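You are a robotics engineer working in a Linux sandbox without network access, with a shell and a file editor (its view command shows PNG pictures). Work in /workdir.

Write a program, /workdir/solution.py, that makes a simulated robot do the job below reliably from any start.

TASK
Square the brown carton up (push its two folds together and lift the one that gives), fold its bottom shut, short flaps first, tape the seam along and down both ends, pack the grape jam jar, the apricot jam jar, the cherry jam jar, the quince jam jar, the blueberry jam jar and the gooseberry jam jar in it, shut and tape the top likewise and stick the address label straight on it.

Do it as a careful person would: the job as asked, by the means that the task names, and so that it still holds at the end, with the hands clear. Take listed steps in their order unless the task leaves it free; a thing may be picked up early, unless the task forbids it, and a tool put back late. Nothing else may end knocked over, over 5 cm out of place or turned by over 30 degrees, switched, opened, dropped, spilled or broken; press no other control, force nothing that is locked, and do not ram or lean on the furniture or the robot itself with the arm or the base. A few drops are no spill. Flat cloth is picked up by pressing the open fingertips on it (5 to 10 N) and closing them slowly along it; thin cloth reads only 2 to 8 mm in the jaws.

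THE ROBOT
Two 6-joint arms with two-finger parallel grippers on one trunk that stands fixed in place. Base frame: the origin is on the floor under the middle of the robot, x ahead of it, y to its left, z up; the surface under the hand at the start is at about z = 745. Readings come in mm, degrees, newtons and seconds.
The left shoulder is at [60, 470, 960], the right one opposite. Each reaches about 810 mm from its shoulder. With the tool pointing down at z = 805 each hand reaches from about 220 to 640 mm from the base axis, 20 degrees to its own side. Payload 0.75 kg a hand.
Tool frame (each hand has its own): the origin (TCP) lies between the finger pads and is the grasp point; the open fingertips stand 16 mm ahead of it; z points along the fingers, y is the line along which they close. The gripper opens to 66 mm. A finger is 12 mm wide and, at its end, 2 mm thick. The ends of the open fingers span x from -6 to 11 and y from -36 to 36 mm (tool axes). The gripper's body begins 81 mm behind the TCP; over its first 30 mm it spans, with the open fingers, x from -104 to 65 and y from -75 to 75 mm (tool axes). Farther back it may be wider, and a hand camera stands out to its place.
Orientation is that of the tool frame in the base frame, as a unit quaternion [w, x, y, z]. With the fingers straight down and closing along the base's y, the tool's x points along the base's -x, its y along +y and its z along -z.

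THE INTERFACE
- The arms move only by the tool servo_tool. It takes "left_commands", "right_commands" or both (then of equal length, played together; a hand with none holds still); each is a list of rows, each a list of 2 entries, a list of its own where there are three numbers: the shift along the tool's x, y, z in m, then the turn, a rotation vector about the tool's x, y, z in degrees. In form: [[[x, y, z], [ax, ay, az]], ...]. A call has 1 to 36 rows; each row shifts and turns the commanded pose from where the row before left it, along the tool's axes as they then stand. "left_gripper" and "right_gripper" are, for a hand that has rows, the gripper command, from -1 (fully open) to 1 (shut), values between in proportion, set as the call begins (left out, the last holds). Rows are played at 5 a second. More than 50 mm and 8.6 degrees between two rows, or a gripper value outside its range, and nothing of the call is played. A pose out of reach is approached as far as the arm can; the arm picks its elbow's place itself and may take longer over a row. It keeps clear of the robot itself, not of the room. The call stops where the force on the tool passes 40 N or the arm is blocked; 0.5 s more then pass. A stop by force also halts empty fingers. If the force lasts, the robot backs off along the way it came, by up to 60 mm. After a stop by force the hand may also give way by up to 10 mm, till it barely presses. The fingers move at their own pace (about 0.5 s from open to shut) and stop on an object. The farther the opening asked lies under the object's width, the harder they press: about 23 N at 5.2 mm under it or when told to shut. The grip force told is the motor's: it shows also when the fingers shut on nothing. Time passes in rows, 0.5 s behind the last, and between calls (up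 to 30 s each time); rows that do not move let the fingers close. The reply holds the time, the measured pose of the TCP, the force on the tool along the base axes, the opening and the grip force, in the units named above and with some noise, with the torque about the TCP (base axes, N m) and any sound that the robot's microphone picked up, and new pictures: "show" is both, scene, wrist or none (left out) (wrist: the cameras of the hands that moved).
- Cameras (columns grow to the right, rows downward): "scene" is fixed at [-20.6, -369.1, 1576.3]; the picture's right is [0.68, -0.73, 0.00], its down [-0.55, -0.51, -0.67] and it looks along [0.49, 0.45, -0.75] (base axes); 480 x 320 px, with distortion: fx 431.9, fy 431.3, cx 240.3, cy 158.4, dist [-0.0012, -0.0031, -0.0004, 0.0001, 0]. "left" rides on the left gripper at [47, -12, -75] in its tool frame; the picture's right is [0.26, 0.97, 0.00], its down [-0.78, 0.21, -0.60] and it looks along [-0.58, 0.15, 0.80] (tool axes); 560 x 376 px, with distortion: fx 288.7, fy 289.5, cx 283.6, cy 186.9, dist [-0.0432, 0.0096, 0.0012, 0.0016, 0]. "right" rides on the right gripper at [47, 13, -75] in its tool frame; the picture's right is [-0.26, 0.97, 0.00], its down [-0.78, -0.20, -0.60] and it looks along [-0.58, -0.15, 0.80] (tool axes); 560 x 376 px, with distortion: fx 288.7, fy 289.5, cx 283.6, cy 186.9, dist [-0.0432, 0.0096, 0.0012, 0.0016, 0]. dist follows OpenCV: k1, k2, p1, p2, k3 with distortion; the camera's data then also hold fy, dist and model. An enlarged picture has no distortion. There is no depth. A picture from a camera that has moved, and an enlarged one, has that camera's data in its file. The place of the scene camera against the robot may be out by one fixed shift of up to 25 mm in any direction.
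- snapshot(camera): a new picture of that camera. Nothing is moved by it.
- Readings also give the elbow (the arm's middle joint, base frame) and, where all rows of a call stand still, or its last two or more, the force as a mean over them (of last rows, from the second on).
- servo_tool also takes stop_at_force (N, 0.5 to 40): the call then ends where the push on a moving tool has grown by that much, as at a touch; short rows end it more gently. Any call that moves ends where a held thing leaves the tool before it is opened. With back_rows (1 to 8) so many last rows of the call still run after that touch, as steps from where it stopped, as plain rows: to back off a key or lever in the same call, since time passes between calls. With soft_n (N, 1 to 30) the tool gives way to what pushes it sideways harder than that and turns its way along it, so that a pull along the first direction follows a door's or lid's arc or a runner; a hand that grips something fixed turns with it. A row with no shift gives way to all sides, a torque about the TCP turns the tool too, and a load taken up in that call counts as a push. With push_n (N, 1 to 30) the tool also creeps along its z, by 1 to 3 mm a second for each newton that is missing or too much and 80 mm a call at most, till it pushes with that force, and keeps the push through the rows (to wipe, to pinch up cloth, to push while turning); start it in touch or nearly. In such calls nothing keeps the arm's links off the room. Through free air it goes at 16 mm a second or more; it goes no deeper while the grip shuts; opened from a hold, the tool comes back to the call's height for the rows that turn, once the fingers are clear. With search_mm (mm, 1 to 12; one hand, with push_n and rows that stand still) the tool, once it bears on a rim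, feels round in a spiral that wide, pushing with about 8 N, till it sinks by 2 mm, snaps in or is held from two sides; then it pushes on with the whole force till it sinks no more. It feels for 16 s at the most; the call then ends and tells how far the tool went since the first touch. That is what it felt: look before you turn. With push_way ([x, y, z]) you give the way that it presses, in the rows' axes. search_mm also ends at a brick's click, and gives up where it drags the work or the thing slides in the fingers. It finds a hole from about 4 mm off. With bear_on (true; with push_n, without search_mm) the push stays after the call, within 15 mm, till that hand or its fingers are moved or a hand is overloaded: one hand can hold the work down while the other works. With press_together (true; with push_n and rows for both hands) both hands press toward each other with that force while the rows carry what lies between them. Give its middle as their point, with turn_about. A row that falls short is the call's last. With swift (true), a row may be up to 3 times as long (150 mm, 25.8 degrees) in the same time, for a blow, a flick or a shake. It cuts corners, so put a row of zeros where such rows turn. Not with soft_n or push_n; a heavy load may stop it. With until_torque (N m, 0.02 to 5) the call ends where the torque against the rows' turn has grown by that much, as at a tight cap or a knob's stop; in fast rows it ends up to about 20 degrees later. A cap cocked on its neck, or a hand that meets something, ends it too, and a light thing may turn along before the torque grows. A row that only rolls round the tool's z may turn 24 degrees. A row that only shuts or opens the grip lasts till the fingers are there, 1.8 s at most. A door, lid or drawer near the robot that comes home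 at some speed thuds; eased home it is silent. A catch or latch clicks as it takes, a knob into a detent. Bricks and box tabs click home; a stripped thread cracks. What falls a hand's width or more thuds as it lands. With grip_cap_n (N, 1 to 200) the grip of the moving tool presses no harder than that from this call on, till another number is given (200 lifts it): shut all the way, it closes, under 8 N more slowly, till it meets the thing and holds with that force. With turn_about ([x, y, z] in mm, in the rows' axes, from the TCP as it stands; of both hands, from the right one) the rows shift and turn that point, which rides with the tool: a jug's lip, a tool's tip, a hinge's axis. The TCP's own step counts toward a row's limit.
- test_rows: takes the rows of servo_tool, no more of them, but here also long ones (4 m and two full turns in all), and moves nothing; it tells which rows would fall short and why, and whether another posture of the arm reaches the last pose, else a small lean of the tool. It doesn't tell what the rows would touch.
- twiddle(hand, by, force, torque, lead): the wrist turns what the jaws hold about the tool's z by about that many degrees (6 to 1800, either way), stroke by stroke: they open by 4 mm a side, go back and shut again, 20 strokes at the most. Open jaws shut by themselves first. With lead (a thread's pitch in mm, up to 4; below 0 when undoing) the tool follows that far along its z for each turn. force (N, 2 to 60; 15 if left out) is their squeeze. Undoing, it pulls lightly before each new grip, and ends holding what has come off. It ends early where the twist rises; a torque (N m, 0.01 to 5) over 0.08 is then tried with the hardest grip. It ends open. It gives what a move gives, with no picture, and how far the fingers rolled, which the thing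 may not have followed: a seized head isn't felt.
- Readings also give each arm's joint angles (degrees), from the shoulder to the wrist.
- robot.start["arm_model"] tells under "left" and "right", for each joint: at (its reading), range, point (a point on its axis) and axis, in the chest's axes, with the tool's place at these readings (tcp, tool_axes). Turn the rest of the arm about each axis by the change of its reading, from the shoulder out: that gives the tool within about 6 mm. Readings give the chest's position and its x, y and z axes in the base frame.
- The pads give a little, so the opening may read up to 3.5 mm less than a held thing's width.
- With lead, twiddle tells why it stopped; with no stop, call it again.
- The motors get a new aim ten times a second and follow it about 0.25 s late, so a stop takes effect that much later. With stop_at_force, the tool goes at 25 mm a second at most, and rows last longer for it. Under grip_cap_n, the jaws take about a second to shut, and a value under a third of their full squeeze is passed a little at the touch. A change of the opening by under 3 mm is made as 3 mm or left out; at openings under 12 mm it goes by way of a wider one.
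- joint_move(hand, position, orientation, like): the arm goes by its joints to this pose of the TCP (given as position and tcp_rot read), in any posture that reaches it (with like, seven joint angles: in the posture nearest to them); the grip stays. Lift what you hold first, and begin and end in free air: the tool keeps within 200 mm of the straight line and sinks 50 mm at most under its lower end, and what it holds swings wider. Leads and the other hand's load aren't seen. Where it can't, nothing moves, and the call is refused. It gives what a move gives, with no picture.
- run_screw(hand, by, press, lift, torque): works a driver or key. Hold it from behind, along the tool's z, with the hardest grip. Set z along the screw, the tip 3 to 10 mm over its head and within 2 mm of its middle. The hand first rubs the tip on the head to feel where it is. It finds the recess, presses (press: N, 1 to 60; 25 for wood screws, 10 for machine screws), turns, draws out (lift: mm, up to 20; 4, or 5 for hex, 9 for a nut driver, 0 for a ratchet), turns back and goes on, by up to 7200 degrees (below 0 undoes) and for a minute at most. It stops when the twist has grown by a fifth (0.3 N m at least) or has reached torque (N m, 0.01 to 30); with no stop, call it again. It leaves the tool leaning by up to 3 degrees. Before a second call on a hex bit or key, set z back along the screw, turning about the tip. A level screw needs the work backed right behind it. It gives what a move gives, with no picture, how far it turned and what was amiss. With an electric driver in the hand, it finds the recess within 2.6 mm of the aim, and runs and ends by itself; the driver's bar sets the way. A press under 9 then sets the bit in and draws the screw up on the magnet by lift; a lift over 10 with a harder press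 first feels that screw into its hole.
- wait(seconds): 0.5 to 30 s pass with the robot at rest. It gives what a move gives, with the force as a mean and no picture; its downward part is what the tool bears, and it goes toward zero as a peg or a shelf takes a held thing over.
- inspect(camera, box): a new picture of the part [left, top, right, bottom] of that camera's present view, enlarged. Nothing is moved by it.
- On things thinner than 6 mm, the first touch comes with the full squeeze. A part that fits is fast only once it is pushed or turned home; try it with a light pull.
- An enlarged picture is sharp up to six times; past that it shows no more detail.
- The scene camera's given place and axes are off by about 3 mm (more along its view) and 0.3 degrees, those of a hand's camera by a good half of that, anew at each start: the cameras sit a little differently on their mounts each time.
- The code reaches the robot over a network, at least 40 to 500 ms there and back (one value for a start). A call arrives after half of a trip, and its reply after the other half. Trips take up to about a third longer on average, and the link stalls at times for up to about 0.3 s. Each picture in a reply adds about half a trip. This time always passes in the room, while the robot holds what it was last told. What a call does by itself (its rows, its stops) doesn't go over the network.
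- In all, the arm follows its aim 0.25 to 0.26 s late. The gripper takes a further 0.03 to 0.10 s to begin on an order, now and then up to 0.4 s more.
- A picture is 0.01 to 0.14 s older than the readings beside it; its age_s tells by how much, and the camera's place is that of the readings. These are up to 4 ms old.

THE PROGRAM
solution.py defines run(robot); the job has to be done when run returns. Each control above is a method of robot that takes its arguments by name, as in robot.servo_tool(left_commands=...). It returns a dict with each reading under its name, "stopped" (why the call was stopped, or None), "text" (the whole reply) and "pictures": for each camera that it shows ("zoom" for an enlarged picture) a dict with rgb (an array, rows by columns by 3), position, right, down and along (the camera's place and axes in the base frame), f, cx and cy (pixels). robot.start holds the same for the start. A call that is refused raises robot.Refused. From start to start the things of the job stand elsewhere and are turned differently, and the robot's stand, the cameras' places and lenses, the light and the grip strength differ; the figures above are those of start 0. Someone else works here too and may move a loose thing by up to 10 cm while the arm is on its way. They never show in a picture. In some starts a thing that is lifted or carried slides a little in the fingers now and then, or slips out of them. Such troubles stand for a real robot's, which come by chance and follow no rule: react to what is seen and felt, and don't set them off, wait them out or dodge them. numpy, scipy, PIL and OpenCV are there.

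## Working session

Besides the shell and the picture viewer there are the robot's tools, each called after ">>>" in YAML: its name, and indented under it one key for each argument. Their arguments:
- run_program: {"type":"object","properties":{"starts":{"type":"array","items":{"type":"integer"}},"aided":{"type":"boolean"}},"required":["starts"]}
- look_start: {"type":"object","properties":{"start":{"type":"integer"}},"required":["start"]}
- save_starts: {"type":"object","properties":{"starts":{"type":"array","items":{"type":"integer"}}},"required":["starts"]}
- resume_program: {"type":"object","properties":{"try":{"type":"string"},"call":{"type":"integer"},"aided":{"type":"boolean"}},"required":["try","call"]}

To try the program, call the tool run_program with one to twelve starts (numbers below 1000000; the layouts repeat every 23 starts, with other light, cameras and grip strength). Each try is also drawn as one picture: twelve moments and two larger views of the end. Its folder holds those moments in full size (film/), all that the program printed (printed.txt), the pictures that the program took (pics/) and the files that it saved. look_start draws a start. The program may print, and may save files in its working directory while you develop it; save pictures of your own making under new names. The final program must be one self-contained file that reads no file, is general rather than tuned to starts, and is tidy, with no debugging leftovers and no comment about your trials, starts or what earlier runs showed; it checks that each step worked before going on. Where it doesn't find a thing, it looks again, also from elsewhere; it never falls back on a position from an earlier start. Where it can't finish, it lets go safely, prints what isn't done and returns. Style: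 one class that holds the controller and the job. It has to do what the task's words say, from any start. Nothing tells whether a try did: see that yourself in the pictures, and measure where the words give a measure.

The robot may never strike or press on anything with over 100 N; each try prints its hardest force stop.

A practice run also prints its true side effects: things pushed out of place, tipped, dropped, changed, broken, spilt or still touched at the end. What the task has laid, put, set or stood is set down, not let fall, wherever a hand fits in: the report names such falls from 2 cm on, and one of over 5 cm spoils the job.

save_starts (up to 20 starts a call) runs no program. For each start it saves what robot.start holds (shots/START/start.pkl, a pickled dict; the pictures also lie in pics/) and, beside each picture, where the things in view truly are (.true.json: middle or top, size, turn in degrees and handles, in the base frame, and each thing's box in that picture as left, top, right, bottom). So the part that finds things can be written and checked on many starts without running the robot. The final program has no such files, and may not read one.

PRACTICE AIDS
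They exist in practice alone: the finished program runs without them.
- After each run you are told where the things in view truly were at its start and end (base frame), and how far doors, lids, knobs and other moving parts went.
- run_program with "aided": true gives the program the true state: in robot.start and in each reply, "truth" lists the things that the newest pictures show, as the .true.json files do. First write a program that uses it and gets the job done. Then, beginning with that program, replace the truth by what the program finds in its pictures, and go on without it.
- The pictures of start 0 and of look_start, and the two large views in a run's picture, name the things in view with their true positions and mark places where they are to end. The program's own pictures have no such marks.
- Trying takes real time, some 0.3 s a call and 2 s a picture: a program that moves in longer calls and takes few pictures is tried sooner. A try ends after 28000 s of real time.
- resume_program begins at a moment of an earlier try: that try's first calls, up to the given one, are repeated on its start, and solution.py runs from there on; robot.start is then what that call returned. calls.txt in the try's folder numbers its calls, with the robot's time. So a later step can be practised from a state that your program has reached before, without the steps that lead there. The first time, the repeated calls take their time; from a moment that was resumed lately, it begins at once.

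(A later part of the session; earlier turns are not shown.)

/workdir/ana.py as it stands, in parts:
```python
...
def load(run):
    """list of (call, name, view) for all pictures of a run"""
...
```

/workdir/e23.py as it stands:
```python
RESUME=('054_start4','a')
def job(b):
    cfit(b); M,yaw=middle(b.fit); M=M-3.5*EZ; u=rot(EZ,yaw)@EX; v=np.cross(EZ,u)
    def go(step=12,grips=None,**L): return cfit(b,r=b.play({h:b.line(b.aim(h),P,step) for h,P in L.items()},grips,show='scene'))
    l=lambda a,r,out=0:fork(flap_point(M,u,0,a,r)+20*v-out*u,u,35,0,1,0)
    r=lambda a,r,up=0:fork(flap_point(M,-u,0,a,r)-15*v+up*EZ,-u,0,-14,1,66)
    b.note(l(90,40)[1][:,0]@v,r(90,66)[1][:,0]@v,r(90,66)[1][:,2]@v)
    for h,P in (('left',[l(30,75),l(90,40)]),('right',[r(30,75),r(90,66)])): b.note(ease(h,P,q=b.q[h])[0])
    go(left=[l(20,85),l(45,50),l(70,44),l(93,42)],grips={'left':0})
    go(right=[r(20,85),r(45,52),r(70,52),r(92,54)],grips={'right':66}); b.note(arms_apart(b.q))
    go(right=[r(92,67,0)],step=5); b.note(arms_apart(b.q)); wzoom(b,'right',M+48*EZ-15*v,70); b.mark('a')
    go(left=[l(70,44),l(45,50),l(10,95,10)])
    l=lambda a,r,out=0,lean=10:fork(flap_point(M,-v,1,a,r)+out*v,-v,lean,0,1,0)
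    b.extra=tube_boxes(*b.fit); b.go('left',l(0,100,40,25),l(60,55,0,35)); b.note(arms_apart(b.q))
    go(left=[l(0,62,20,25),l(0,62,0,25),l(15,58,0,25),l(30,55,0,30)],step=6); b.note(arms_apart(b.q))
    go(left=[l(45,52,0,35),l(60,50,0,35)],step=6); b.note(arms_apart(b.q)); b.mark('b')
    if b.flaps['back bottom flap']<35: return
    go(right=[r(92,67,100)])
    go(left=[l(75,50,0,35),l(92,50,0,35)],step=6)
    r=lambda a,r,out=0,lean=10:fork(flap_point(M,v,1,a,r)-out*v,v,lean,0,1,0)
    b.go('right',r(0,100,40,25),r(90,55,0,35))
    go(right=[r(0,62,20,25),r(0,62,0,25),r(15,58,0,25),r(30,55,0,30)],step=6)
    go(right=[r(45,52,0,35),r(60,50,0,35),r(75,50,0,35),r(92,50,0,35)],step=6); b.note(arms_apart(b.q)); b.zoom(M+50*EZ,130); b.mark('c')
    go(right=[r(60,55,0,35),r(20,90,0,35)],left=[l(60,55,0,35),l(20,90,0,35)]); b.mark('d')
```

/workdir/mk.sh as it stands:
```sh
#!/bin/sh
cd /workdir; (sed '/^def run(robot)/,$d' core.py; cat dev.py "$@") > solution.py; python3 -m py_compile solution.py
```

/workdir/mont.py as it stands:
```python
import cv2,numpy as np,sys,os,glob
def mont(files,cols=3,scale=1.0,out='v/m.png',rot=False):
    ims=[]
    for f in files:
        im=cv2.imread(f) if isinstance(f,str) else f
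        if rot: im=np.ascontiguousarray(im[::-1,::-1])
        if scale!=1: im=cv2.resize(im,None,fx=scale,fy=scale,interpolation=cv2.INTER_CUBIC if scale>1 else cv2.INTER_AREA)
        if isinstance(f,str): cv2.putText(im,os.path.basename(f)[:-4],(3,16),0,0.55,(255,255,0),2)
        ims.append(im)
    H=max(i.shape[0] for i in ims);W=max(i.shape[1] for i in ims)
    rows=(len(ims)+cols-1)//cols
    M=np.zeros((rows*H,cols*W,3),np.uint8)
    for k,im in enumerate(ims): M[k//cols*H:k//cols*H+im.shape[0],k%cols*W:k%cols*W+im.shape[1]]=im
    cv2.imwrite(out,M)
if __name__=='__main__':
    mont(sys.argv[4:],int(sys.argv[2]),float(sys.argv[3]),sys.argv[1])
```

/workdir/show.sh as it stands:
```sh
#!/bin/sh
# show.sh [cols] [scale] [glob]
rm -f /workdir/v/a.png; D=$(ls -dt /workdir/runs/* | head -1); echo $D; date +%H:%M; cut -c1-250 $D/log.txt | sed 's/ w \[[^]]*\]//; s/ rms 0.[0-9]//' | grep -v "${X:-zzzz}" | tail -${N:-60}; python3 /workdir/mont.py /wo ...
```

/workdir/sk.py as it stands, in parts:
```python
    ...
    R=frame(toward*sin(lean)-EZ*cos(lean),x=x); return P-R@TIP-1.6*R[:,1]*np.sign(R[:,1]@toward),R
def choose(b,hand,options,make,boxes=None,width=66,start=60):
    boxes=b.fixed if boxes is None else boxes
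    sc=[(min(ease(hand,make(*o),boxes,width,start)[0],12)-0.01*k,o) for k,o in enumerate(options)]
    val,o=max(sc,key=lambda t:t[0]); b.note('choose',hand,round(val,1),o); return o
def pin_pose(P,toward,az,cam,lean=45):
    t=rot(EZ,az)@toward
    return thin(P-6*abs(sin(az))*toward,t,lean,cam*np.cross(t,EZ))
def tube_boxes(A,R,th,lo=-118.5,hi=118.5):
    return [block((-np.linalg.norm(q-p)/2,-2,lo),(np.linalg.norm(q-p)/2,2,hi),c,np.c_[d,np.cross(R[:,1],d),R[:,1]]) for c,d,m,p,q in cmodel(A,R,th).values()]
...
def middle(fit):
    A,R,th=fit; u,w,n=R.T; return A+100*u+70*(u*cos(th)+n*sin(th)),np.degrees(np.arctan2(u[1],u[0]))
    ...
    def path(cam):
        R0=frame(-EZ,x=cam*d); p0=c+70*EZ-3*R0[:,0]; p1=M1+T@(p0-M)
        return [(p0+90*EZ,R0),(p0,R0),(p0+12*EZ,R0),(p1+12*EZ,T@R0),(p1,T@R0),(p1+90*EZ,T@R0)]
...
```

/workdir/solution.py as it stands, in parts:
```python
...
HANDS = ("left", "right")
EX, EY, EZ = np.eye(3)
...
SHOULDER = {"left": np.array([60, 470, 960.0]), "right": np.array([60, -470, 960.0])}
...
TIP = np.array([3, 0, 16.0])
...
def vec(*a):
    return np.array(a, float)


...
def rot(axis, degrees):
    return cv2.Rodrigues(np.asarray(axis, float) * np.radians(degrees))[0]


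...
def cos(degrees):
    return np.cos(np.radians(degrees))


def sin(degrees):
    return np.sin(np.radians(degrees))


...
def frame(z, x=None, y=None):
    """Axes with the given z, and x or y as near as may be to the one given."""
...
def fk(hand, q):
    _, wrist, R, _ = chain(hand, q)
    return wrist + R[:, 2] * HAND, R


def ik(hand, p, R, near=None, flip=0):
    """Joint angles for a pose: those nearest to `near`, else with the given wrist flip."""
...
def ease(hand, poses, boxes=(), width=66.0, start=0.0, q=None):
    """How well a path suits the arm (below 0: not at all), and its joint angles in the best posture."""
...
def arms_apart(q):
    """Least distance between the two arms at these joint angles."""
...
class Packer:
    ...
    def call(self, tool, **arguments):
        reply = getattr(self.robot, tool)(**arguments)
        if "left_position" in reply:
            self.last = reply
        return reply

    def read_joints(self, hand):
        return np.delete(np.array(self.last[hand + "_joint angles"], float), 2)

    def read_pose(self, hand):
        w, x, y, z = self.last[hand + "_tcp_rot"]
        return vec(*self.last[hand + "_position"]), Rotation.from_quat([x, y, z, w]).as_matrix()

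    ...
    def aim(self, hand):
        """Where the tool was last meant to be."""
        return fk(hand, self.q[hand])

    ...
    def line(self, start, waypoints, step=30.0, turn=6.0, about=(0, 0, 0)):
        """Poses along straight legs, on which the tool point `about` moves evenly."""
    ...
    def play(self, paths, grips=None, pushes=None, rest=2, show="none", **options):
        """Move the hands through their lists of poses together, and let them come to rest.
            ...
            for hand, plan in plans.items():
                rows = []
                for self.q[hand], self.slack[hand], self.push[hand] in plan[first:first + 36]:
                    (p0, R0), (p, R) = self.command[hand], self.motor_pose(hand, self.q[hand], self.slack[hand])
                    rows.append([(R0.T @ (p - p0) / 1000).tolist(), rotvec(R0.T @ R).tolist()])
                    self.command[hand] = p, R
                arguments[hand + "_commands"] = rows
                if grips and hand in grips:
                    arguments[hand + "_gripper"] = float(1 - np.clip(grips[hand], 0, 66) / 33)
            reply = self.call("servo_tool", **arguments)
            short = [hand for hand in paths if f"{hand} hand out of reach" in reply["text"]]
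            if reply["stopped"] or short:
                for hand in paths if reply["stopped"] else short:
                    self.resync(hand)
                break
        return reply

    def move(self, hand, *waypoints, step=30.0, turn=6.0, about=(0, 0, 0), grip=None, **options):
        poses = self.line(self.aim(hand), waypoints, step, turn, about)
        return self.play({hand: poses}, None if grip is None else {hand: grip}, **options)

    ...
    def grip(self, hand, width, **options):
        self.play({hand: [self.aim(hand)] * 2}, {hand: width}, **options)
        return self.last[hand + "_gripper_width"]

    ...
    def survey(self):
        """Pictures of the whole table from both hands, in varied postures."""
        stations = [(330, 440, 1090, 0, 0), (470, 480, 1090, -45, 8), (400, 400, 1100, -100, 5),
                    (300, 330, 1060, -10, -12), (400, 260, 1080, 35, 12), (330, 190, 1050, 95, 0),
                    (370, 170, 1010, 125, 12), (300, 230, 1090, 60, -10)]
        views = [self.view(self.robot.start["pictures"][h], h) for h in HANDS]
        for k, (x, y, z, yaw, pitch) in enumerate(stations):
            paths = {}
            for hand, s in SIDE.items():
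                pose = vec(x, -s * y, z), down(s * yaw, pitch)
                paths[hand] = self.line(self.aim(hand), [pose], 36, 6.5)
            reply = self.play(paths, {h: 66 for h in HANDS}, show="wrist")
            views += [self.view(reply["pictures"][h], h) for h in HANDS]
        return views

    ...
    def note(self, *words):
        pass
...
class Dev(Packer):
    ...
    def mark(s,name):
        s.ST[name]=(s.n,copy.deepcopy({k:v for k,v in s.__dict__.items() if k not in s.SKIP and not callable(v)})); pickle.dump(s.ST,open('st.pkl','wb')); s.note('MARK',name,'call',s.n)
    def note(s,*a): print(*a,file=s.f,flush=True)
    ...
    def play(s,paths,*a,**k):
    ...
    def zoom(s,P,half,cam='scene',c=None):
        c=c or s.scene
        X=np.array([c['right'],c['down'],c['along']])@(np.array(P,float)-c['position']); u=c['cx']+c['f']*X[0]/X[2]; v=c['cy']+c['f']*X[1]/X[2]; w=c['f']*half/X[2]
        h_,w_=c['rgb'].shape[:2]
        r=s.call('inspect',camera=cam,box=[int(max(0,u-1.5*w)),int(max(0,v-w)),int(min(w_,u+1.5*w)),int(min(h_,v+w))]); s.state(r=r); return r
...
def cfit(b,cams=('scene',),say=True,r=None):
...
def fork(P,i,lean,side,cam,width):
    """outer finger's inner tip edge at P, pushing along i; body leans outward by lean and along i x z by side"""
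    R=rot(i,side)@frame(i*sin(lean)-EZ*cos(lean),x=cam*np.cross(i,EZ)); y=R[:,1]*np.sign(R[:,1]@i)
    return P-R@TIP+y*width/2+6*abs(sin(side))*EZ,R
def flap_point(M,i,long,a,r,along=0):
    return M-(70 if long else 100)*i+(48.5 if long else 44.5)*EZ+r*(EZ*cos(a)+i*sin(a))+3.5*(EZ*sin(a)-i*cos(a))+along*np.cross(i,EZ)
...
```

```bash
cd /workdir; ./show.sh 2 0.8
```

```text
/workdir/runs/057_start4
03:21
   FIT A [204.1  36.6 863.9] u [-30.7  -0.1] th 87.4 fb=-2 lb=55 lt=-1 rb=60 
-1.0 0.9702957262759965 0.24192189559966773
23.55308665339129
-23.851414206254958
107 play t251 |l [284 98 922] e[1.9 -0.3 3.2] r0 F[2 -2 1] w0
   FIT A [204.7  36.6 863.9] u [-30.7  -0. ] th 87.5 fb=-2 lb=87 lt=-1 rb=60 
UNREACH right 4 15 [ 373.5   -3.5 1008.8] [  51.2   32.8   53.1 -169.   -79.2  -10.3] [  53.5   32.2   54.3 -172.6  -78.5   -7.3]
Traceback (most recent call last):
  File "solution.py", line 638, in run
    try: job(b)
         ~~~^^^
  File "solution.py", line 801, in job
    go(right=[r(20,85),r(45,52),r(70,52),r(92,54)],grips={'right':66}); b.note(arms_apart(b.q))
    ~~^^^^^^^^^^^^^^^^^^^^^^^^^^^^^^^^^^^^^^^^^^^^^^^^^^^^^^^^^^^^^^^^
  File "solution.py", line 795, in go
    def go(step=12,grips=None,**L): return cfit(b,r=b.play({h:b.line(b.aim(h),P,step) for h,P in L.items()},grips,show='scene'))
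                                                    ~~~~~~^^^^^^^^^^^^^^^^^^^^^^^^^^^^^^^^^^^^^^^^^^^^^^^^^^^^^^^^^^^^^^^^^^^^^
  File "solution.py", line 601, in play
    r=super().play(paths,*a,**k); s.rep('play',paths,r,{h:v[-1] if v else s.aim(h) for h,v in paths.items()}); return r
  File "solution.py", line 324, in play
    raise RuntimeError(f"the {hand} hand can't reach its place")
RuntimeError: the right hand can't reach its place
```

```bash
cd /workdir; cat > dry.py <<'E'
"""kinematic dry run of solution.py from its RESUME point"""
import pickle,os,sys,copy,numpy as np
sys.path.insert(0,'/workdir'); os.makedirs('/tmp/dry',exist_ok=True); os.chdir('/tmp/dry')
import solution as S
from scipy.spatial.transform import Rotation
n,_=pickle.load(open(f'/workdir/runs/{S.RESUME[0]}/st.pkl','rb'))[S.RESUME[1]]
L=[e for e in pickle.load(open(f'/workdir/runs/{S.RESUME[0]}/log.pkl','rb')) if e[0]<=n]
class Fake:
    class Refused(Exception): pass
    def __init__(s):
        s.start=dict([e[3] for e in L if 'left_position' in e[3]][-1]); s.r=dict(s.start)
        pics=[e[3] for e in L if e[3].get('truth')]; s.truth=pics[-1]['truth'] if pics else []
        sc=[e[3]['pictures']['scene'] for e in L if 'scene' in e[3].get('pictures',{})]; s.start['pictures']={'scene':sc[-1]} if sc else {}; s.b=None
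    def reply(s,a={}):
        b=s.b
        for h in S.HANDS:
            q=b.q[h]-b.offset[h]
            if a.get('hand')==h and 'like' in a: q=np.delete(a['like'],2)
            p,R=S.fk(h,q); x,y,z,w=Rotation.from_matrix(R).as_quat()
            s.r.update({h+'_position':p,h+'_tcp_rot':[w,x,y,z],h+'_joint angles':np.insert(q,2,0)})
            if h+'_gripper' in a: s.r[h+'_gripper_width']=33*(1-a[h+'_gripper'])
        return dict(s.r,stopped=None,text='',truth=s.truth,pictures={})
    def __getattr__(s,k): return lambda **a:s.reply(a)
f=Fake(); b=S.Dev(f); f.b=b; b.dry=True
b.rep=lambda *a:None; S.cfit=lambda b,*a,**k:b.fit
try: S.job(b); print('dry ok')
except Exception:
    import traceback; print(''.join(traceback.format_exc().splitlines(True)[3:5]+traceback.format_exc().splitlines(True)[-1:]))
print(''.join(l for l in open('log.txt') if 'STATE' not in l and 'GUN' not in l and 'MARK' not in l)[-1500:].replace('\n',' ; '))
E
python3 - <<'E'
s=open('/workdir/e23.py').read()
s=s.replace("    for h,P in (('left',[l(30,75),l(90,40)]),('right',[r(30,75),r(90,66)])): b.note(ease(h,P,q=b.q[h])[0])\n","    b.go('right',r(10,100),r(92,66),r(92,67,100))\n")
s=s.replace("if b.flaps['back bottom flap']<35: return","if b.flaps['back bottom flap']<35 and not hasattr(b,'dry'): return").replace("b.note(arms_apart(b.q))","b.note(round(arms_apart(b.q)))")
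open('/workdir/e23.py','w').write(s)
E
./mk.sh sk.py e23.py; python3 dry.py
```

```text
         ~~~~~^^^
  File "/workdir/solution.py", line 799, in job
RuntimeError: the right hand can't reach its place

-1.0 0.9702957262759965 0.24192189559966776 ; 
```

```bash
cd /workdir; sed -i "s/b.go('right',r(10,100),r(92,66),r(92,67,100))/b.go('right',r(40,70),r(92,66),r(92,67,60))/; s/right=\[r(20,85),r(45,52)/right=[r(45,52)/; s/r(92,67,100)/r(92,67,80)/" e23.py; ./mk.sh sk.py e23.py; python3 dry.py
```

```text
         ~~~~~^^^
  File "/workdir/solution.py", line 799, in job
RuntimeError: the right hand can't reach its place

-1.0 0.9702957262759965 0.24192189559966776 ; 
```

```bash
cd /workdir; cat > /tmp/t.py <<'E'
import sys; sys.path.insert(0,'/workdir')
from solution import *
M=vec(329,44,860); u=rot(EZ,-30.7)@EX; v=np.cross(EZ,u)
for side in (-14,-22):
  for cam in (1,-1):
    r=lambda a,r,up=0:fork(flap_point(M,-u,0,a,r)-15*v+up*EZ,-u,0,side,cam,66)
    for P in (r(40,70),r(92,66),r(92,67,60)):
        print(side,cam,P[0],ik('right',*P),np.linalg.norm(P[0]-200*P[1][:,2]-SHOULDER['right']).round())
E
python3 /tmp/t.py
```

```text
-14 1 [339.1  12.7 976.6] [  60.    31.9   60.5   -0.2   73.6 -179.2] 551.0
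-14 1 [318.7  24.8 921.9] [  62.7   33.7   68.    -0.9   64.4 -176.3] 533.0
-14 1 [317.8  25.3 981.9] [  62.8   32.1   59.2   -0.9   74.8 -176.4] 554.0
-14 -1 [342.1  17.7 978.1] [60.  33.4 57.7 -0.2 74.9  0.7] 557.0
-14 -1 [321.6  29.8 923.4] [62.7 34.9 65.6 -0.9 65.6  3.6] 539.0
-14 -1 [320.8  30.3 983.4] [62.8 33.6 56.3 -0.9 76.1  3.6] 560.0
-22 1 [338.1  11.  976.3] [  60.1   25.6   72.6   -0.3   59.8 -179.1] 521.0
-22 1 [317.7  23.1 921.7] [  62.9   28.3   78.9   -1.7   50.8 -175.6] 504.0
-22 1 [316.8  23.6 981.6] [  63.    25.7   71.5   -1.6   60.9 -175.8] 524.0
-22 -1 [340.9  15.7 978.6] [60.1 26.8 70.4 -0.3 60.9  0.9] 527.0
-22 -1 [320.5  27.9 923.9] [62.9 29.3 76.9 -1.7 51.9  4.3] 509.0
-22 -1 [319.6  28.4 983.9] [63.  26.8 69.2 -1.6 62.   4.1] 530.0
```

```bash
cd /workdir; python3 - <<'E'
s=open('/workdir/sk.py').read()
a=s.index('def choose'); e=s.index('def pin_pose')
s=s[:a]+'''def choose(b,hand,options,make,boxes=None,width=66,start=60,other=False):
    boxes=b.fixed if boxes is None else boxes; best=(-1e9,None)
    for k,o in enumerate(options):
        val,Q=ease(hand,make(*o),boxes,width,start)
        if other and val>-20: val=min([val]+[arms_apart({**b.q,hand:q})-6 for q in Q])
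        val=min(val,12)-0.01*k
        if val>best[0]: best=val,o
        if val>=12-0.01*k: break
    b.note('choose',hand,round(best[0],1),best[1]); return best[1]
'''+s[e:]
open('/workdir/sk.py','w').write(s)
s=open('/workdir/e23.py').read()
s=s.replace("-u,0,-14,1,66)","-u,0,-14,-1,66)")
s=s.replace("""    l=lambda a,r,out=0,lean=10:fork(flap_point(M,-v,1,a,r)+out*v,-v,lean,0,1,0)
""","""    g=lambda a,r,out,lean,al,side,cam:fork(flap_point(M,-v,1,a,r)+out*v+al*u,-v,lean,side,cam,0)
    o=choose(b,'left',[(al,s,c) for al in (-20,-35,-50) for s in (0,15,-15,25,-25) for c in (1,-1)],lambda *o:[g(0,100,40,25,*o),g(30,55,0,30,*o),g(60,50,0,35,*o)],other=True)
    l=lambda a,r,out,lean:g(a,r,out,lean,*o)
""")
s=s.replace("""    r=lambda a,r,out=0,lean=10:fork(flap_point(M,v,1,a,r)-out*v,v,lean,0,1,0)
""","""    g2=lambda a,r,out,lean,al,side,cam:fork(flap_point(M,v,1,a,r)-out*v+al*u,v,lean,side,cam,0)
    o2=choose(b,'right',[(al,s,c) for al in (0,20) for s in (0,15,-15,25,-25) for c in (1,-1)],lambda *o:[g2(0,100,40,25,*o),g2(30,55,0,30,*o),g2(90,50,0,35,*o)],other=True)
    r=lambda a,r,out,lean:g2(a,r,out,lean,*o2)
""").replace("step=6); b.note(round(arms_apart(b.q)))\n    go(right=[r(45","step=6)\n    go(right=[r(45").replace("go(right=[r(0,62,20,25),r(0,62,0,25),r(15,58,0,25),r(30,55,0,30)],step=6)","go(right=[r(0,62,20,25)],grips={'right':0}); go(right=[r(0,62,0,25),r(15,58,0,25),r(30,55,0,30)],step=6)")
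open('/workdir/e23.py','w').write(s)
E
./mk.sh sk.py e23.py; python3 dry.py
```

```text
dry ok
-1.0 -0.9702957262759965 0.24192189559966776 ; 9 ; 7 ; choose left 11.7 (-50, 25, 1) ; 42 ; 35 ; 18 ; choose right 12.0 (0, 0, 1) ; 33 ; 
```

>>> resume_program:
  try: "054_start4"
  call: 105
  aided: true

```text
start 4: the program ran to its end; ended at 280 s after 12 calls; force stops 0; side effects: jam carton left bottom is still touched; jam carton back bottom is still touched; jam carton right bottom is still touched; picture: runs/058_start4/film.png
truly, at the start (base frame, mm): grape jam jar middle [544.0, 383.0, 783.0], turned 126.0 degrees; brown carton inside top [317.0, -5.0, 818.0], turned 0.0 degrees; apricot jam jar middle [503.0, 463.0, 783.0], turned 104.0 degrees; cherry jam jar middle [467.0, 342.0, 783.0], turned 138.0 degrees; quince jam jar middle [425.0, 422.0, 783.0], turned 113.0 degrees; blueberry jam jar middle [389.0, 301.0, 783.0], turned 118.0 degrees; gooseberry jam jar middle [347.0, 381.0, 783.0], turned 130.0 degrees; address label middle [443.0, -176.0, 820.0], turned -87.0 degrees; brown carton left wall middle [286.0, 37.0, 753.0], turned to 2.0 degrees (shut 90.0, open 0.0); brown carton left bottom flap middle [287.0, -43.0, 753.0], turned to 0.0 degrees (shut 90.0, open 0.0); brown carton left top flap middle [286.0, 116.0, 753.0], turned to 0.0 degrees (shut 90.0, open 0.0); brown carton front bottom flap middle [317.0, -47.0, 747.0], turned to 0.0 degrees (shut 90.0, open 0.0); brown carton front top flap middle [316.0, 121.0, 747.0], turned to 0.0 degrees (shut 90.0, open 0.0); brown carton back wall middle [456.0, 38.0, 756.0], turned to 178.0 degrees (shut 90.0, open 0.0); brown carton back bottom flap middle [457.0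, -46.0, 756.0], turned to 0.0 degrees (shut 90.0, open 0.0); brown carton back top flap middle [456.0, 121.0, 756.0], turned to 0.0 degrees (shut 90.0, open 0.0)
truly, at the end (base frame, mm): brown carton middle [285.0, -50.0, 864.0], turned -17.0 degrees; grape jam jar middle [544.0, 383.0, 783.0], turned 126.0 degrees; brown carton inside top [306.0, 19.0, 906.0], turned -17.0 degrees; apricot jam jar middle [503.0, 463.0, 783.0], turned 104.0 degrees; cherry jam jar middle [467.0, 342.0, 783.0], turned 138.0 degrees; quince jam jar middle [425.0, 422.0, 783.0], turned 113.0 degrees; blueberry jam jar middle [389.0, 301.0, 783.0], turned 118.0 degrees; gooseberry jam jar middle [347.0, 381.0, 783.0], turned 130.0 degrees; address label middle [443.0, -176.0, 820.0], turned -87.0 degrees; brown carton back bottom flap middle [331.0, 84.0, 948.0], turned to 3.9 degrees (shut 90.0, open 0.0); brown carton right bottom flap middle [372.0, 0.0, 912.0], turned to 84.3 degrees (shut 90.0, open 0.0); brown carton left bottom flap middle [244.0, 36.0, 912.0], turned to 84.3 degrees (shut 90.0, open 0.0); brown carton back wall middle [332.0, 86.0, 864.0], turned to 92.5 degrees (shut 90.0, open 0.0); brown carton front bottom flap middle [285.0, -51.0, 948.0], turned to -1.4 degrees (shut 90.0, open 0.0); brown carton right wall middle [406.0, -11.0, 864.0], turned to 87.5 degrees (shut 90.0, open 0.0); brown carton left wall middle [211.0, 48.0, 864.0], turned to 87.5 degrees (shut 90.0, open 0.0)
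truly, parts that move: brown carton left wall turns from 90 (shut) to 0 (open) degrees: 2 at the start, 2 to 87.7 on the way, 87.5 at the end; brown carton left bottom flap turns from 90 (shut) to 0 (open) degrees: 0 at the start, 0 to 87.9 on the way, 84.3 at the end; brown carton left top flap turns from 90 (shut) to 0 (open) degrees: 0 at the start, -1.3 to 0 on the way, -1.3 at the end; brown carton front bottom flap turns from 90 (shut) to 0 (open) degrees: 0 at the start, -1.5 to 0 on the way, -1.4 at the end; brown carton front top flap turns from 90 (shut) to 0 (open) degrees: 0 at the start, 0 to 1.3 on the way, 1.3 at the end; brown carton back wall turns from 90 (shut) to 0 (open) degrees: 178 at the start, 92.4 to 178 on the way, 92.5 at the end; brown carton back bottom flap turns from 90 (shut) to 0 (open) degrees: 0 at the start, 0 to 6.6 on the way, 3.9 at the end; brown carton back top flap turns from 90 (shut) to 0 (open) degrees: 0 at the start, 0 to 0 on the way, 0 at the end
```

```bash
cd /workdir; ./show.sh 2 0.8
```

```text
/workdir/runs/058_start4
03:23
   FIT A [204.1  36.6 863.9] u [-30.7  -0.1] th 87.4 fb=-2 lb=55 lt=-1 rb=60 
-1.0 -0.9702957262759965 0.24192189559966773
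107 swing t251 |r [369 -178 1546] e[5.3 3.4 -4.1] r1 F[0 0 -7] w44
108 swing t253 |r [343 19 989] e[1.6 1.3 10.8] r2 F[0 2 3] w44
109 play t257 |l [284 97 922] e[1.3 -0.6 2.6] r0 F[-1 0 -1] w0
   FIT A [204.   36.7 864. ] u [-30.7  -0.1] th 87.4 fb=-2 lb=88 lt=-1 rb=60 
110 play t260 |r [335 23 930] e[3.6 -0.2 6.1] r1 F[3 5 2] w66
   FIT A [204.   36.6 863.8] u [-30.7  -0. ] th 87.3 fb=-2 lb=88 rb=82 
9
111 play t262 |r [324 29 928] e[4.1 -1.5 4 ] r1 F[-3 -8 -1] w66
   FIT A [204.   36.6 863.8] u [-30.7  -0. ] th 87.3 fb=-2 lb=87 rb=85 
7
MARK a call 112
113 play t266 |l [250 117 1013] e[0.9 -1.2 1 ] r0 F[0 -2 1] w0
   FIT A [204.   36.6 863.8] u [-30.7  -0. ] th 87.3 fb=-2 lb=85 rb=85 
choose left 11.7 (-50, 25, 1)
114 swing t268 |l [226 132 1097] e[1.8 -0.2 -5.8] r1 F[0 0 -5] w0
115 swing t271 |l [343 173 1031] e[-0.7 -1.8 5.5] r0 F[0 -2 5] w0
42
116 play t276 |l [315 121 974] e[4.9 3.6 -0.7] r1 F[2 1 -1] w0
   FIT A [194.9  12.6 863.8] u [-24.6   0. ] th 87.7 kb=7 fb=-1 lb=84 rb=85 
35
117 play t280 |l [306 107 952] e[3.5 3.5 -0.5] r1 F[-2 5 -3] w0
   FIT A [189.7 -18.9 863.8] u [-16.9  -0. ] th 87.6 kb=4 fb=-1 lb=84 rb=84 
18
MARK b call 117
```

```bash
cd /workdir
cat > e24.py <<'E'
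RESUME=('058_start4','a')
def job(b):
    cfit(b); M,yaw=middle(b.fit); M=M-3.5*EZ; u=rot(EZ,yaw)@EX; v=np.cross(EZ,u); dry=hasattr(b,'dry')
    def go(step=12,grips=None,pushes=None,**L): return cfit(b,r=b.play({h:b.line(b.aim(h),P,step) for h,P in L.items()},grips,pushes,show='scene'))
    l=lambda a,r,out=0:fork(flap_point(M,u,0,a,r)+20*v-out*u,u,35,0,1,0)
    r=lambda a,r,up=0:fork(flap_point(M,-u,0,a,r)-15*v+up*EZ,-u,0,-14,-1,66)
    go(right=[r(92,69,-3)],pushes={'right':-6*EZ})
    go(left=[l(70,44),l(45,50),l(10,95,10)])
    def g(a,back,al,lean,cam):
        H=M+70*v+48.5*EZ; R=frame(u*sin(lean)-EZ*cos(lean),y=cam*v); p=1.75*v+al*u+32*EZ-R@TIP-back*R[:,2]; T=rot(u,a)
        return H+T@p,T@R
    o=choose(b,'left',[(al,l,c) for al in (-55,-70) for l in (35,45,55) for c in (1,-1)],lambda *o:[g(a,k,*o) for a,k in((0,70),(0,0),(25,0),(45,0),(45,60))],other=True)
    l=lambda a,back=0:g(a,back,*o)
    b.extra=tube_boxes(*b.fit); b.go('left',l(0,70),l(45)); b.move('left',l(0),grip=40,step=15); b.note(b.grip('left',0))
    go(left=[l(a) for a in (5,10,15,20)],pushes={'left':-8*EZ}); go(left=[l(a) for a in range(25,46,5)]); b.mark('b')
    if b.flaps['back bottom flap']<25 and not dry: return
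    go(right=[r(92,67,70)],pushes={'right':0*EZ}); b.grip('left',25,pushes={'left':0*EZ}); go(left=[l(35,70)]); b.mark('c')
    I={'left':-v,'right':v}
    g=lambda h,a,r,out,*o:fork(flap_point(M,I[h],1,a,r)-out*I[h],I[h],*o,0)
    o={h:choose(b,h,[(l,s,c) for l in (30,) for s in (0,10,-10,20,-20) for c in (1,-1)],lambda *s:[g(h,*a,*s) for a in((0,95,30),(0,0,0),(45,50,0),(90,50,0))]) for h in HANDS}
    f=lambda h,a,r,out=0:g(h,a,r,out,*o[h])
    for h in HANDS: b.go(h,f(h,0,95,30),f(h,90,50))
    go(left=[f('left',*a) for a in((0,20,25),(0,-10,15),(0,-10,0))],right=[f('right',0,60,20)],grips={h:0 for h in HANDS})
    go(right=[f('right',a,58) for a in (0,15,30)],step=8); go(right=[f('right',a,52) for a in (45,60,75,94)],step=8,pushes={'right':-15*EZ})
    go(left=[f('left',*a) for a in((0,0,15),(10,58,10),(30,55),(45,52),(60,52),(75,52),(94,52))],step=8,pushes={'left':-10*EZ}); b.note(round(arms_apart(b.q))); b.zoom(M+50*EZ,130); b.mark('d')
    go(**{h:[f(h,60,55),f(h,20,90)] for h in HANDS},pushes={h:0*EZ for h in HANDS}); b.zoom(M+50*EZ,130); b.mark('e')
E
./mk.sh sk.py e24.py; python3 dry.py
```

```text
dry ok
choose left 11.9 (-70, 55, 1) ; 0.0 ; choose left 12.0 (30, 0, 1) ; choose right 12.0 (30, 0, 1) ; -2 ; 
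```

```bash
cd /workdir; sed -i "s/f('right',a,52)/f('right',a,48)/; s/(60,52),(75,52),(94,52)/(60,48),(75,48),(94,48)/" e24.py; ./mk.sh sk.py e24.py
```

```text
(no output)
```

>>> resume_program:
  try: "058_start4"
  call: 112
  aided: true

```text
start 4: the program ran to its end; ended at 327 s after 25 calls; force stops 0; side effects: jam carton back is still touched; jam carton front bottom is still touched; picture: runs/059_start4/film.png
truly, at the start (base frame, mm): grape jam jar middle [544.0, 383.0, 783.0], turned 126.0 degrees; brown carton inside top [317.0, -5.0, 818.0], turned 0.0 degrees; apricot jam jar middle [503.0, 463.0, 783.0], turned 104.0 degrees; cherry jam jar middle [467.0, 342.0, 783.0], turned 138.0 degrees; quince jam jar middle [425.0, 422.0, 783.0], turned 113.0 degrees; blueberry jam jar middle [389.0, 301.0, 783.0], turned 118.0 degrees; gooseberry jam jar middle [347.0, 381.0, 783.0], turned 130.0 degrees; address label middle [443.0, -176.0, 820.0], turned -87.0 degrees; brown carton left wall middle [286.0, 37.0, 753.0], turned to 2.0 degrees (shut 90.0, open 0.0); brown carton left bottom flap middle [287.0, -43.0, 753.0], turned to 0.0 degrees (shut 90.0, open 0.0); brown carton left top flap middle [286.0, 116.0, 753.0], turned to 0.0 degrees (shut 90.0, open 0.0); brown carton front bottom flap middle [317.0, -47.0, 747.0], turned to 0.0 degrees (shut 90.0, open 0.0); brown carton front top flap middle [316.0, 121.0, 747.0], turned to 0.0 degrees (shut 90.0, open 0.0); brown carton back wall middle [456.0, 38.0, 756.0], turned to 178.0 degrees (shut 90.0, open 0.0); brown carton back bottom flap middle [457.0, -46.0, 756.0], turned to 0.0 degrees (shut 90.0, open 0.0); brown carton back top flap middle [456.0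, 121.0, 756.0], turned to 0.0 degrees (shut 90.0, open 0.0)
truly, at the end (base frame, mm): brown carton middle [300.0, -2.0, 963.0], turned -37.0 degrees; apricot jam jar middle [503.0, 463.0, 783.0], turned 104.0 degrees; quince jam jar middle [425.0, 422.0, 783.0], turned 113.0 degrees; blueberry jam jar middle [389.0, 301.0, 783.0], turned 118.0 degrees; gooseberry jam jar middle [347.0, 381.0, 783.0], turned 130.0 degrees; address label middle [443.0, -176.0, 820.0], turned -87.0 degrees; brown carton front bottom flap middle [304.0, 5.0, 1046.0], turned to 11.7 degrees (shut 90.0, open 0.0); brown carton back bottom flap middle [383.0, 108.0, 1044.0], turned to 11.8 degrees (shut 90.0, open 0.0); brown carton back wall middle [387.0, 112.0, 961.0], turned to 90.1 degrees (shut 90.0, open 0.0); brown carton left bottom flap middle [290.0, 97.0, 1014.0], turned to 75.6 degrees (shut 90.0, open 0.0); brown carton right bottom flap middle [397.0, 15.0, 1016.0], turned to 75.6 degrees (shut 90.0, open 0.0); brown carton back top flap middle [385.0, 107.0, 877.0], turned to 6.7 degrees (shut 90.0, open 0.0); brown carton left wall middle [263.0, 117.0, 961.0], turned to 89.9 degrees (shut 90.0, open 0.0); brown carton right wall middle [425.0, -7.0, 963.0], turned to 89.9 degrees (shut 90.0, open 0.0); brown carton front top flap middle [293.0, -13.0, 881.0], turned to -19.0 degrees (shut 90.0, open 0.0); brown carton left top flap middle [262.0, 115.0, 881.0], turned to -1.2 degrees (shut 90.0, open 0.0)
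truly, parts that move: brown carton left wall turns from 90 (shut) to 0 (open) degrees: 2 at the start, 2 to 89.9 on the way, 89.9 at the end; brown carton left bottom flap turns from 90 (shut) to 0 (open) degrees: 0 at the start, 0 to 90.8 on the way, 75.6 at the end; brown carton left top flap turns from 90 (shut) to 0 (open) degrees: 0 at the start, -1.3 to 0 on the way, -1.2 at the end; brown carton front bottom flap turns from 90 (shut) to 0 (open) degrees: 0 at the start, -1.5 to 11.7 on the way, 11.7 at the end; brown carton front top flap turns from 90 (shut) to 0 (open) degrees: 0 at the start, -19 to 0 on the way, -19 at the end; brown carton back wall turns from 90 (shut) to 0 (open) degrees: 178 at the start, 90.1 to 178 on the way, 90.1 at the end; brown carton back bottom flap turns from 90 (shut) to 0 (open) degrees: 0 at the start, 0 to 43.1 on the way, 11.8 at the end; brown carton back top flap turns from 90 (shut) to 0 (open) degrees: 0 at the start, -0.1 to 19.5 on the way, 6.7 at the end
```

```bash
cd /workdir; X=swing ./show.sh 2 0.7
```

```text
/workdir/runs/059_start4
03:27
   FIT A [204.   36.6 863.8] u [-30.7  -0. ] th 87.3 fb=-2 lb=87 rb=85 
114 play t265 |r [324 30 921] e[5.5 -1.8 0.9] r0 F[0 -1 3] w66
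   FIT A [204.   36.6 863.8] u [-30.7  -0. ] th 87.3 fb=-2 lb=91 rb=90 
115 play t269 |l [249 120 1013] e[-0.1 1.6 1 ] r0 F[-3 5 -2] w0
   FIT A [204.   36.6 863.8] u [-30.7  -0. ] th 87.3 fb=-2 lb=91 rb=90 
choose left 11.9 (-70, 55, 1)
118 play t276 |l [295 146 951] e[0.3 -1.1 -1.1] r0 F[1 -3 1] w40
119 play t278 |l [296 147 951] e[1 -0.2 -1.4] r0 F[1 -4 0] w2
2.4
120 play t280 |l [289 136 949] e[1.9 1.4 -1.6] r1 F[0 1 5] w2
   FIT A [203.5  35.2 863.8] u [-30.3  -0. ] th 87.3 kb=18 fb=-2 lb=91 rb=91 
121 play t283 |l [282 123 939] e[2.5 2.4 -1.4] r1 F[2 2 1] w2
   FIT A [203.5  35.2 863.8] u [-30.3   0. ] th 87.3 kb=43 fb=-2 lb=91 rb=91 
MARK b call 121
122 play t286 |r [323 30 991] e[2.3 -0.5 -2.7] r0 F[1 0 -1] w66
   FIT A [203.5  35.3 863.9] u [-30.3  -0.1] th 87.3 kb=43 fb=-2 lb=83 lt=-1 rb=88 
123 play t288 |l [281 123 939] e[1.5 2.4 -2.3] r1 F[-1 6 -1] w25
124 play t291 |l [222 135 978] e[0.5 0.3 -0.7] r0 F[1 0 -2] w25
   FIT A [201.1  21.4 863.7] u [-27.5   0. ] th 87.3 kb=21 fb=-1 lb=75 rb=88 
MARK c call 124
choose left 12.0 (30, 0, 1)
choose right 12.0 (30, 0, 1)
131 play t309 |l [373 113 912] e[0.2 0.2 -0.6] r0 F[1 -1 -1] w0 |r [273 -41 982] e[-0.8 0.6 -0.2] r0 F[-1 -2 -1] w0
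   FIT A [201.1  21.3 863.7] u [-27.5   0. ] th 87.3 kb=21 fb=-1 lb=75 rb=88 
132 play t312 |r [297 -2 975] e[-2.4 -3 0.5] r1 F[-5 -8 1] w0
   FIT A [214.7  41.  876.8] u [-30.   -0.1] th 89.6 kb=12 fb=10 lb=75 rb=78 
133 play t316 |r [307 16 936] e[-3.5 -3.8 13.4] r0 F[-10 -21 24] w0
   FIT A [232.9  72.  863.2] u [-32.7  -0.1] th 89.9 kb=12 kt=20 fb=11 lb=75 rb=75 
134 play t320 |l [409 150 951] e[63.1 82.3 27.8] r8 F[1 0 -1] w0 STOP stopped in row 17 (left hand): the arm was blocked; the commanded pose is now the measured one [stops so far: 1]
   FIT A [248.2  91.8 861.1] u [-32.9  -0. ] th 89.9 kb=12 kt=7 fb=12 lb=76 rb=76 
99
   STATE  carton:[331, 36, 861] y-33.0 t73 kbf=11.8 ktf=6.7 fbf=11.5 inside:[361, 83, 922] y-33.0 tNone lbf=75.5 lw=89.9 rbf=75.6 rw=89.9
MARK d call 135
136 play t326 |l [398 123 1008] e[40.8 37.1 0.1] r6 F[15 11 -3] w0 |r [291 -3 1037] e[-9.5 -4.6 28.6] r2 F[-8 -10 8] w0 [stops so far: 1]
   FIT A [221.7  60.  961.7] u [-37.3   0.6] th 89.9 kb=12 kt=7 fb=12 lb=76 rb=76 
   STATE  carton:[300, -2, 963] y-37.0 t91 kbf=11.8 ktf=6.7 fbf=11.7 ftf=-19 lbf=75.6 ltf=-1.2 lw=89.9 rbf=75.6 rw=89.9
MARK e call 137
```

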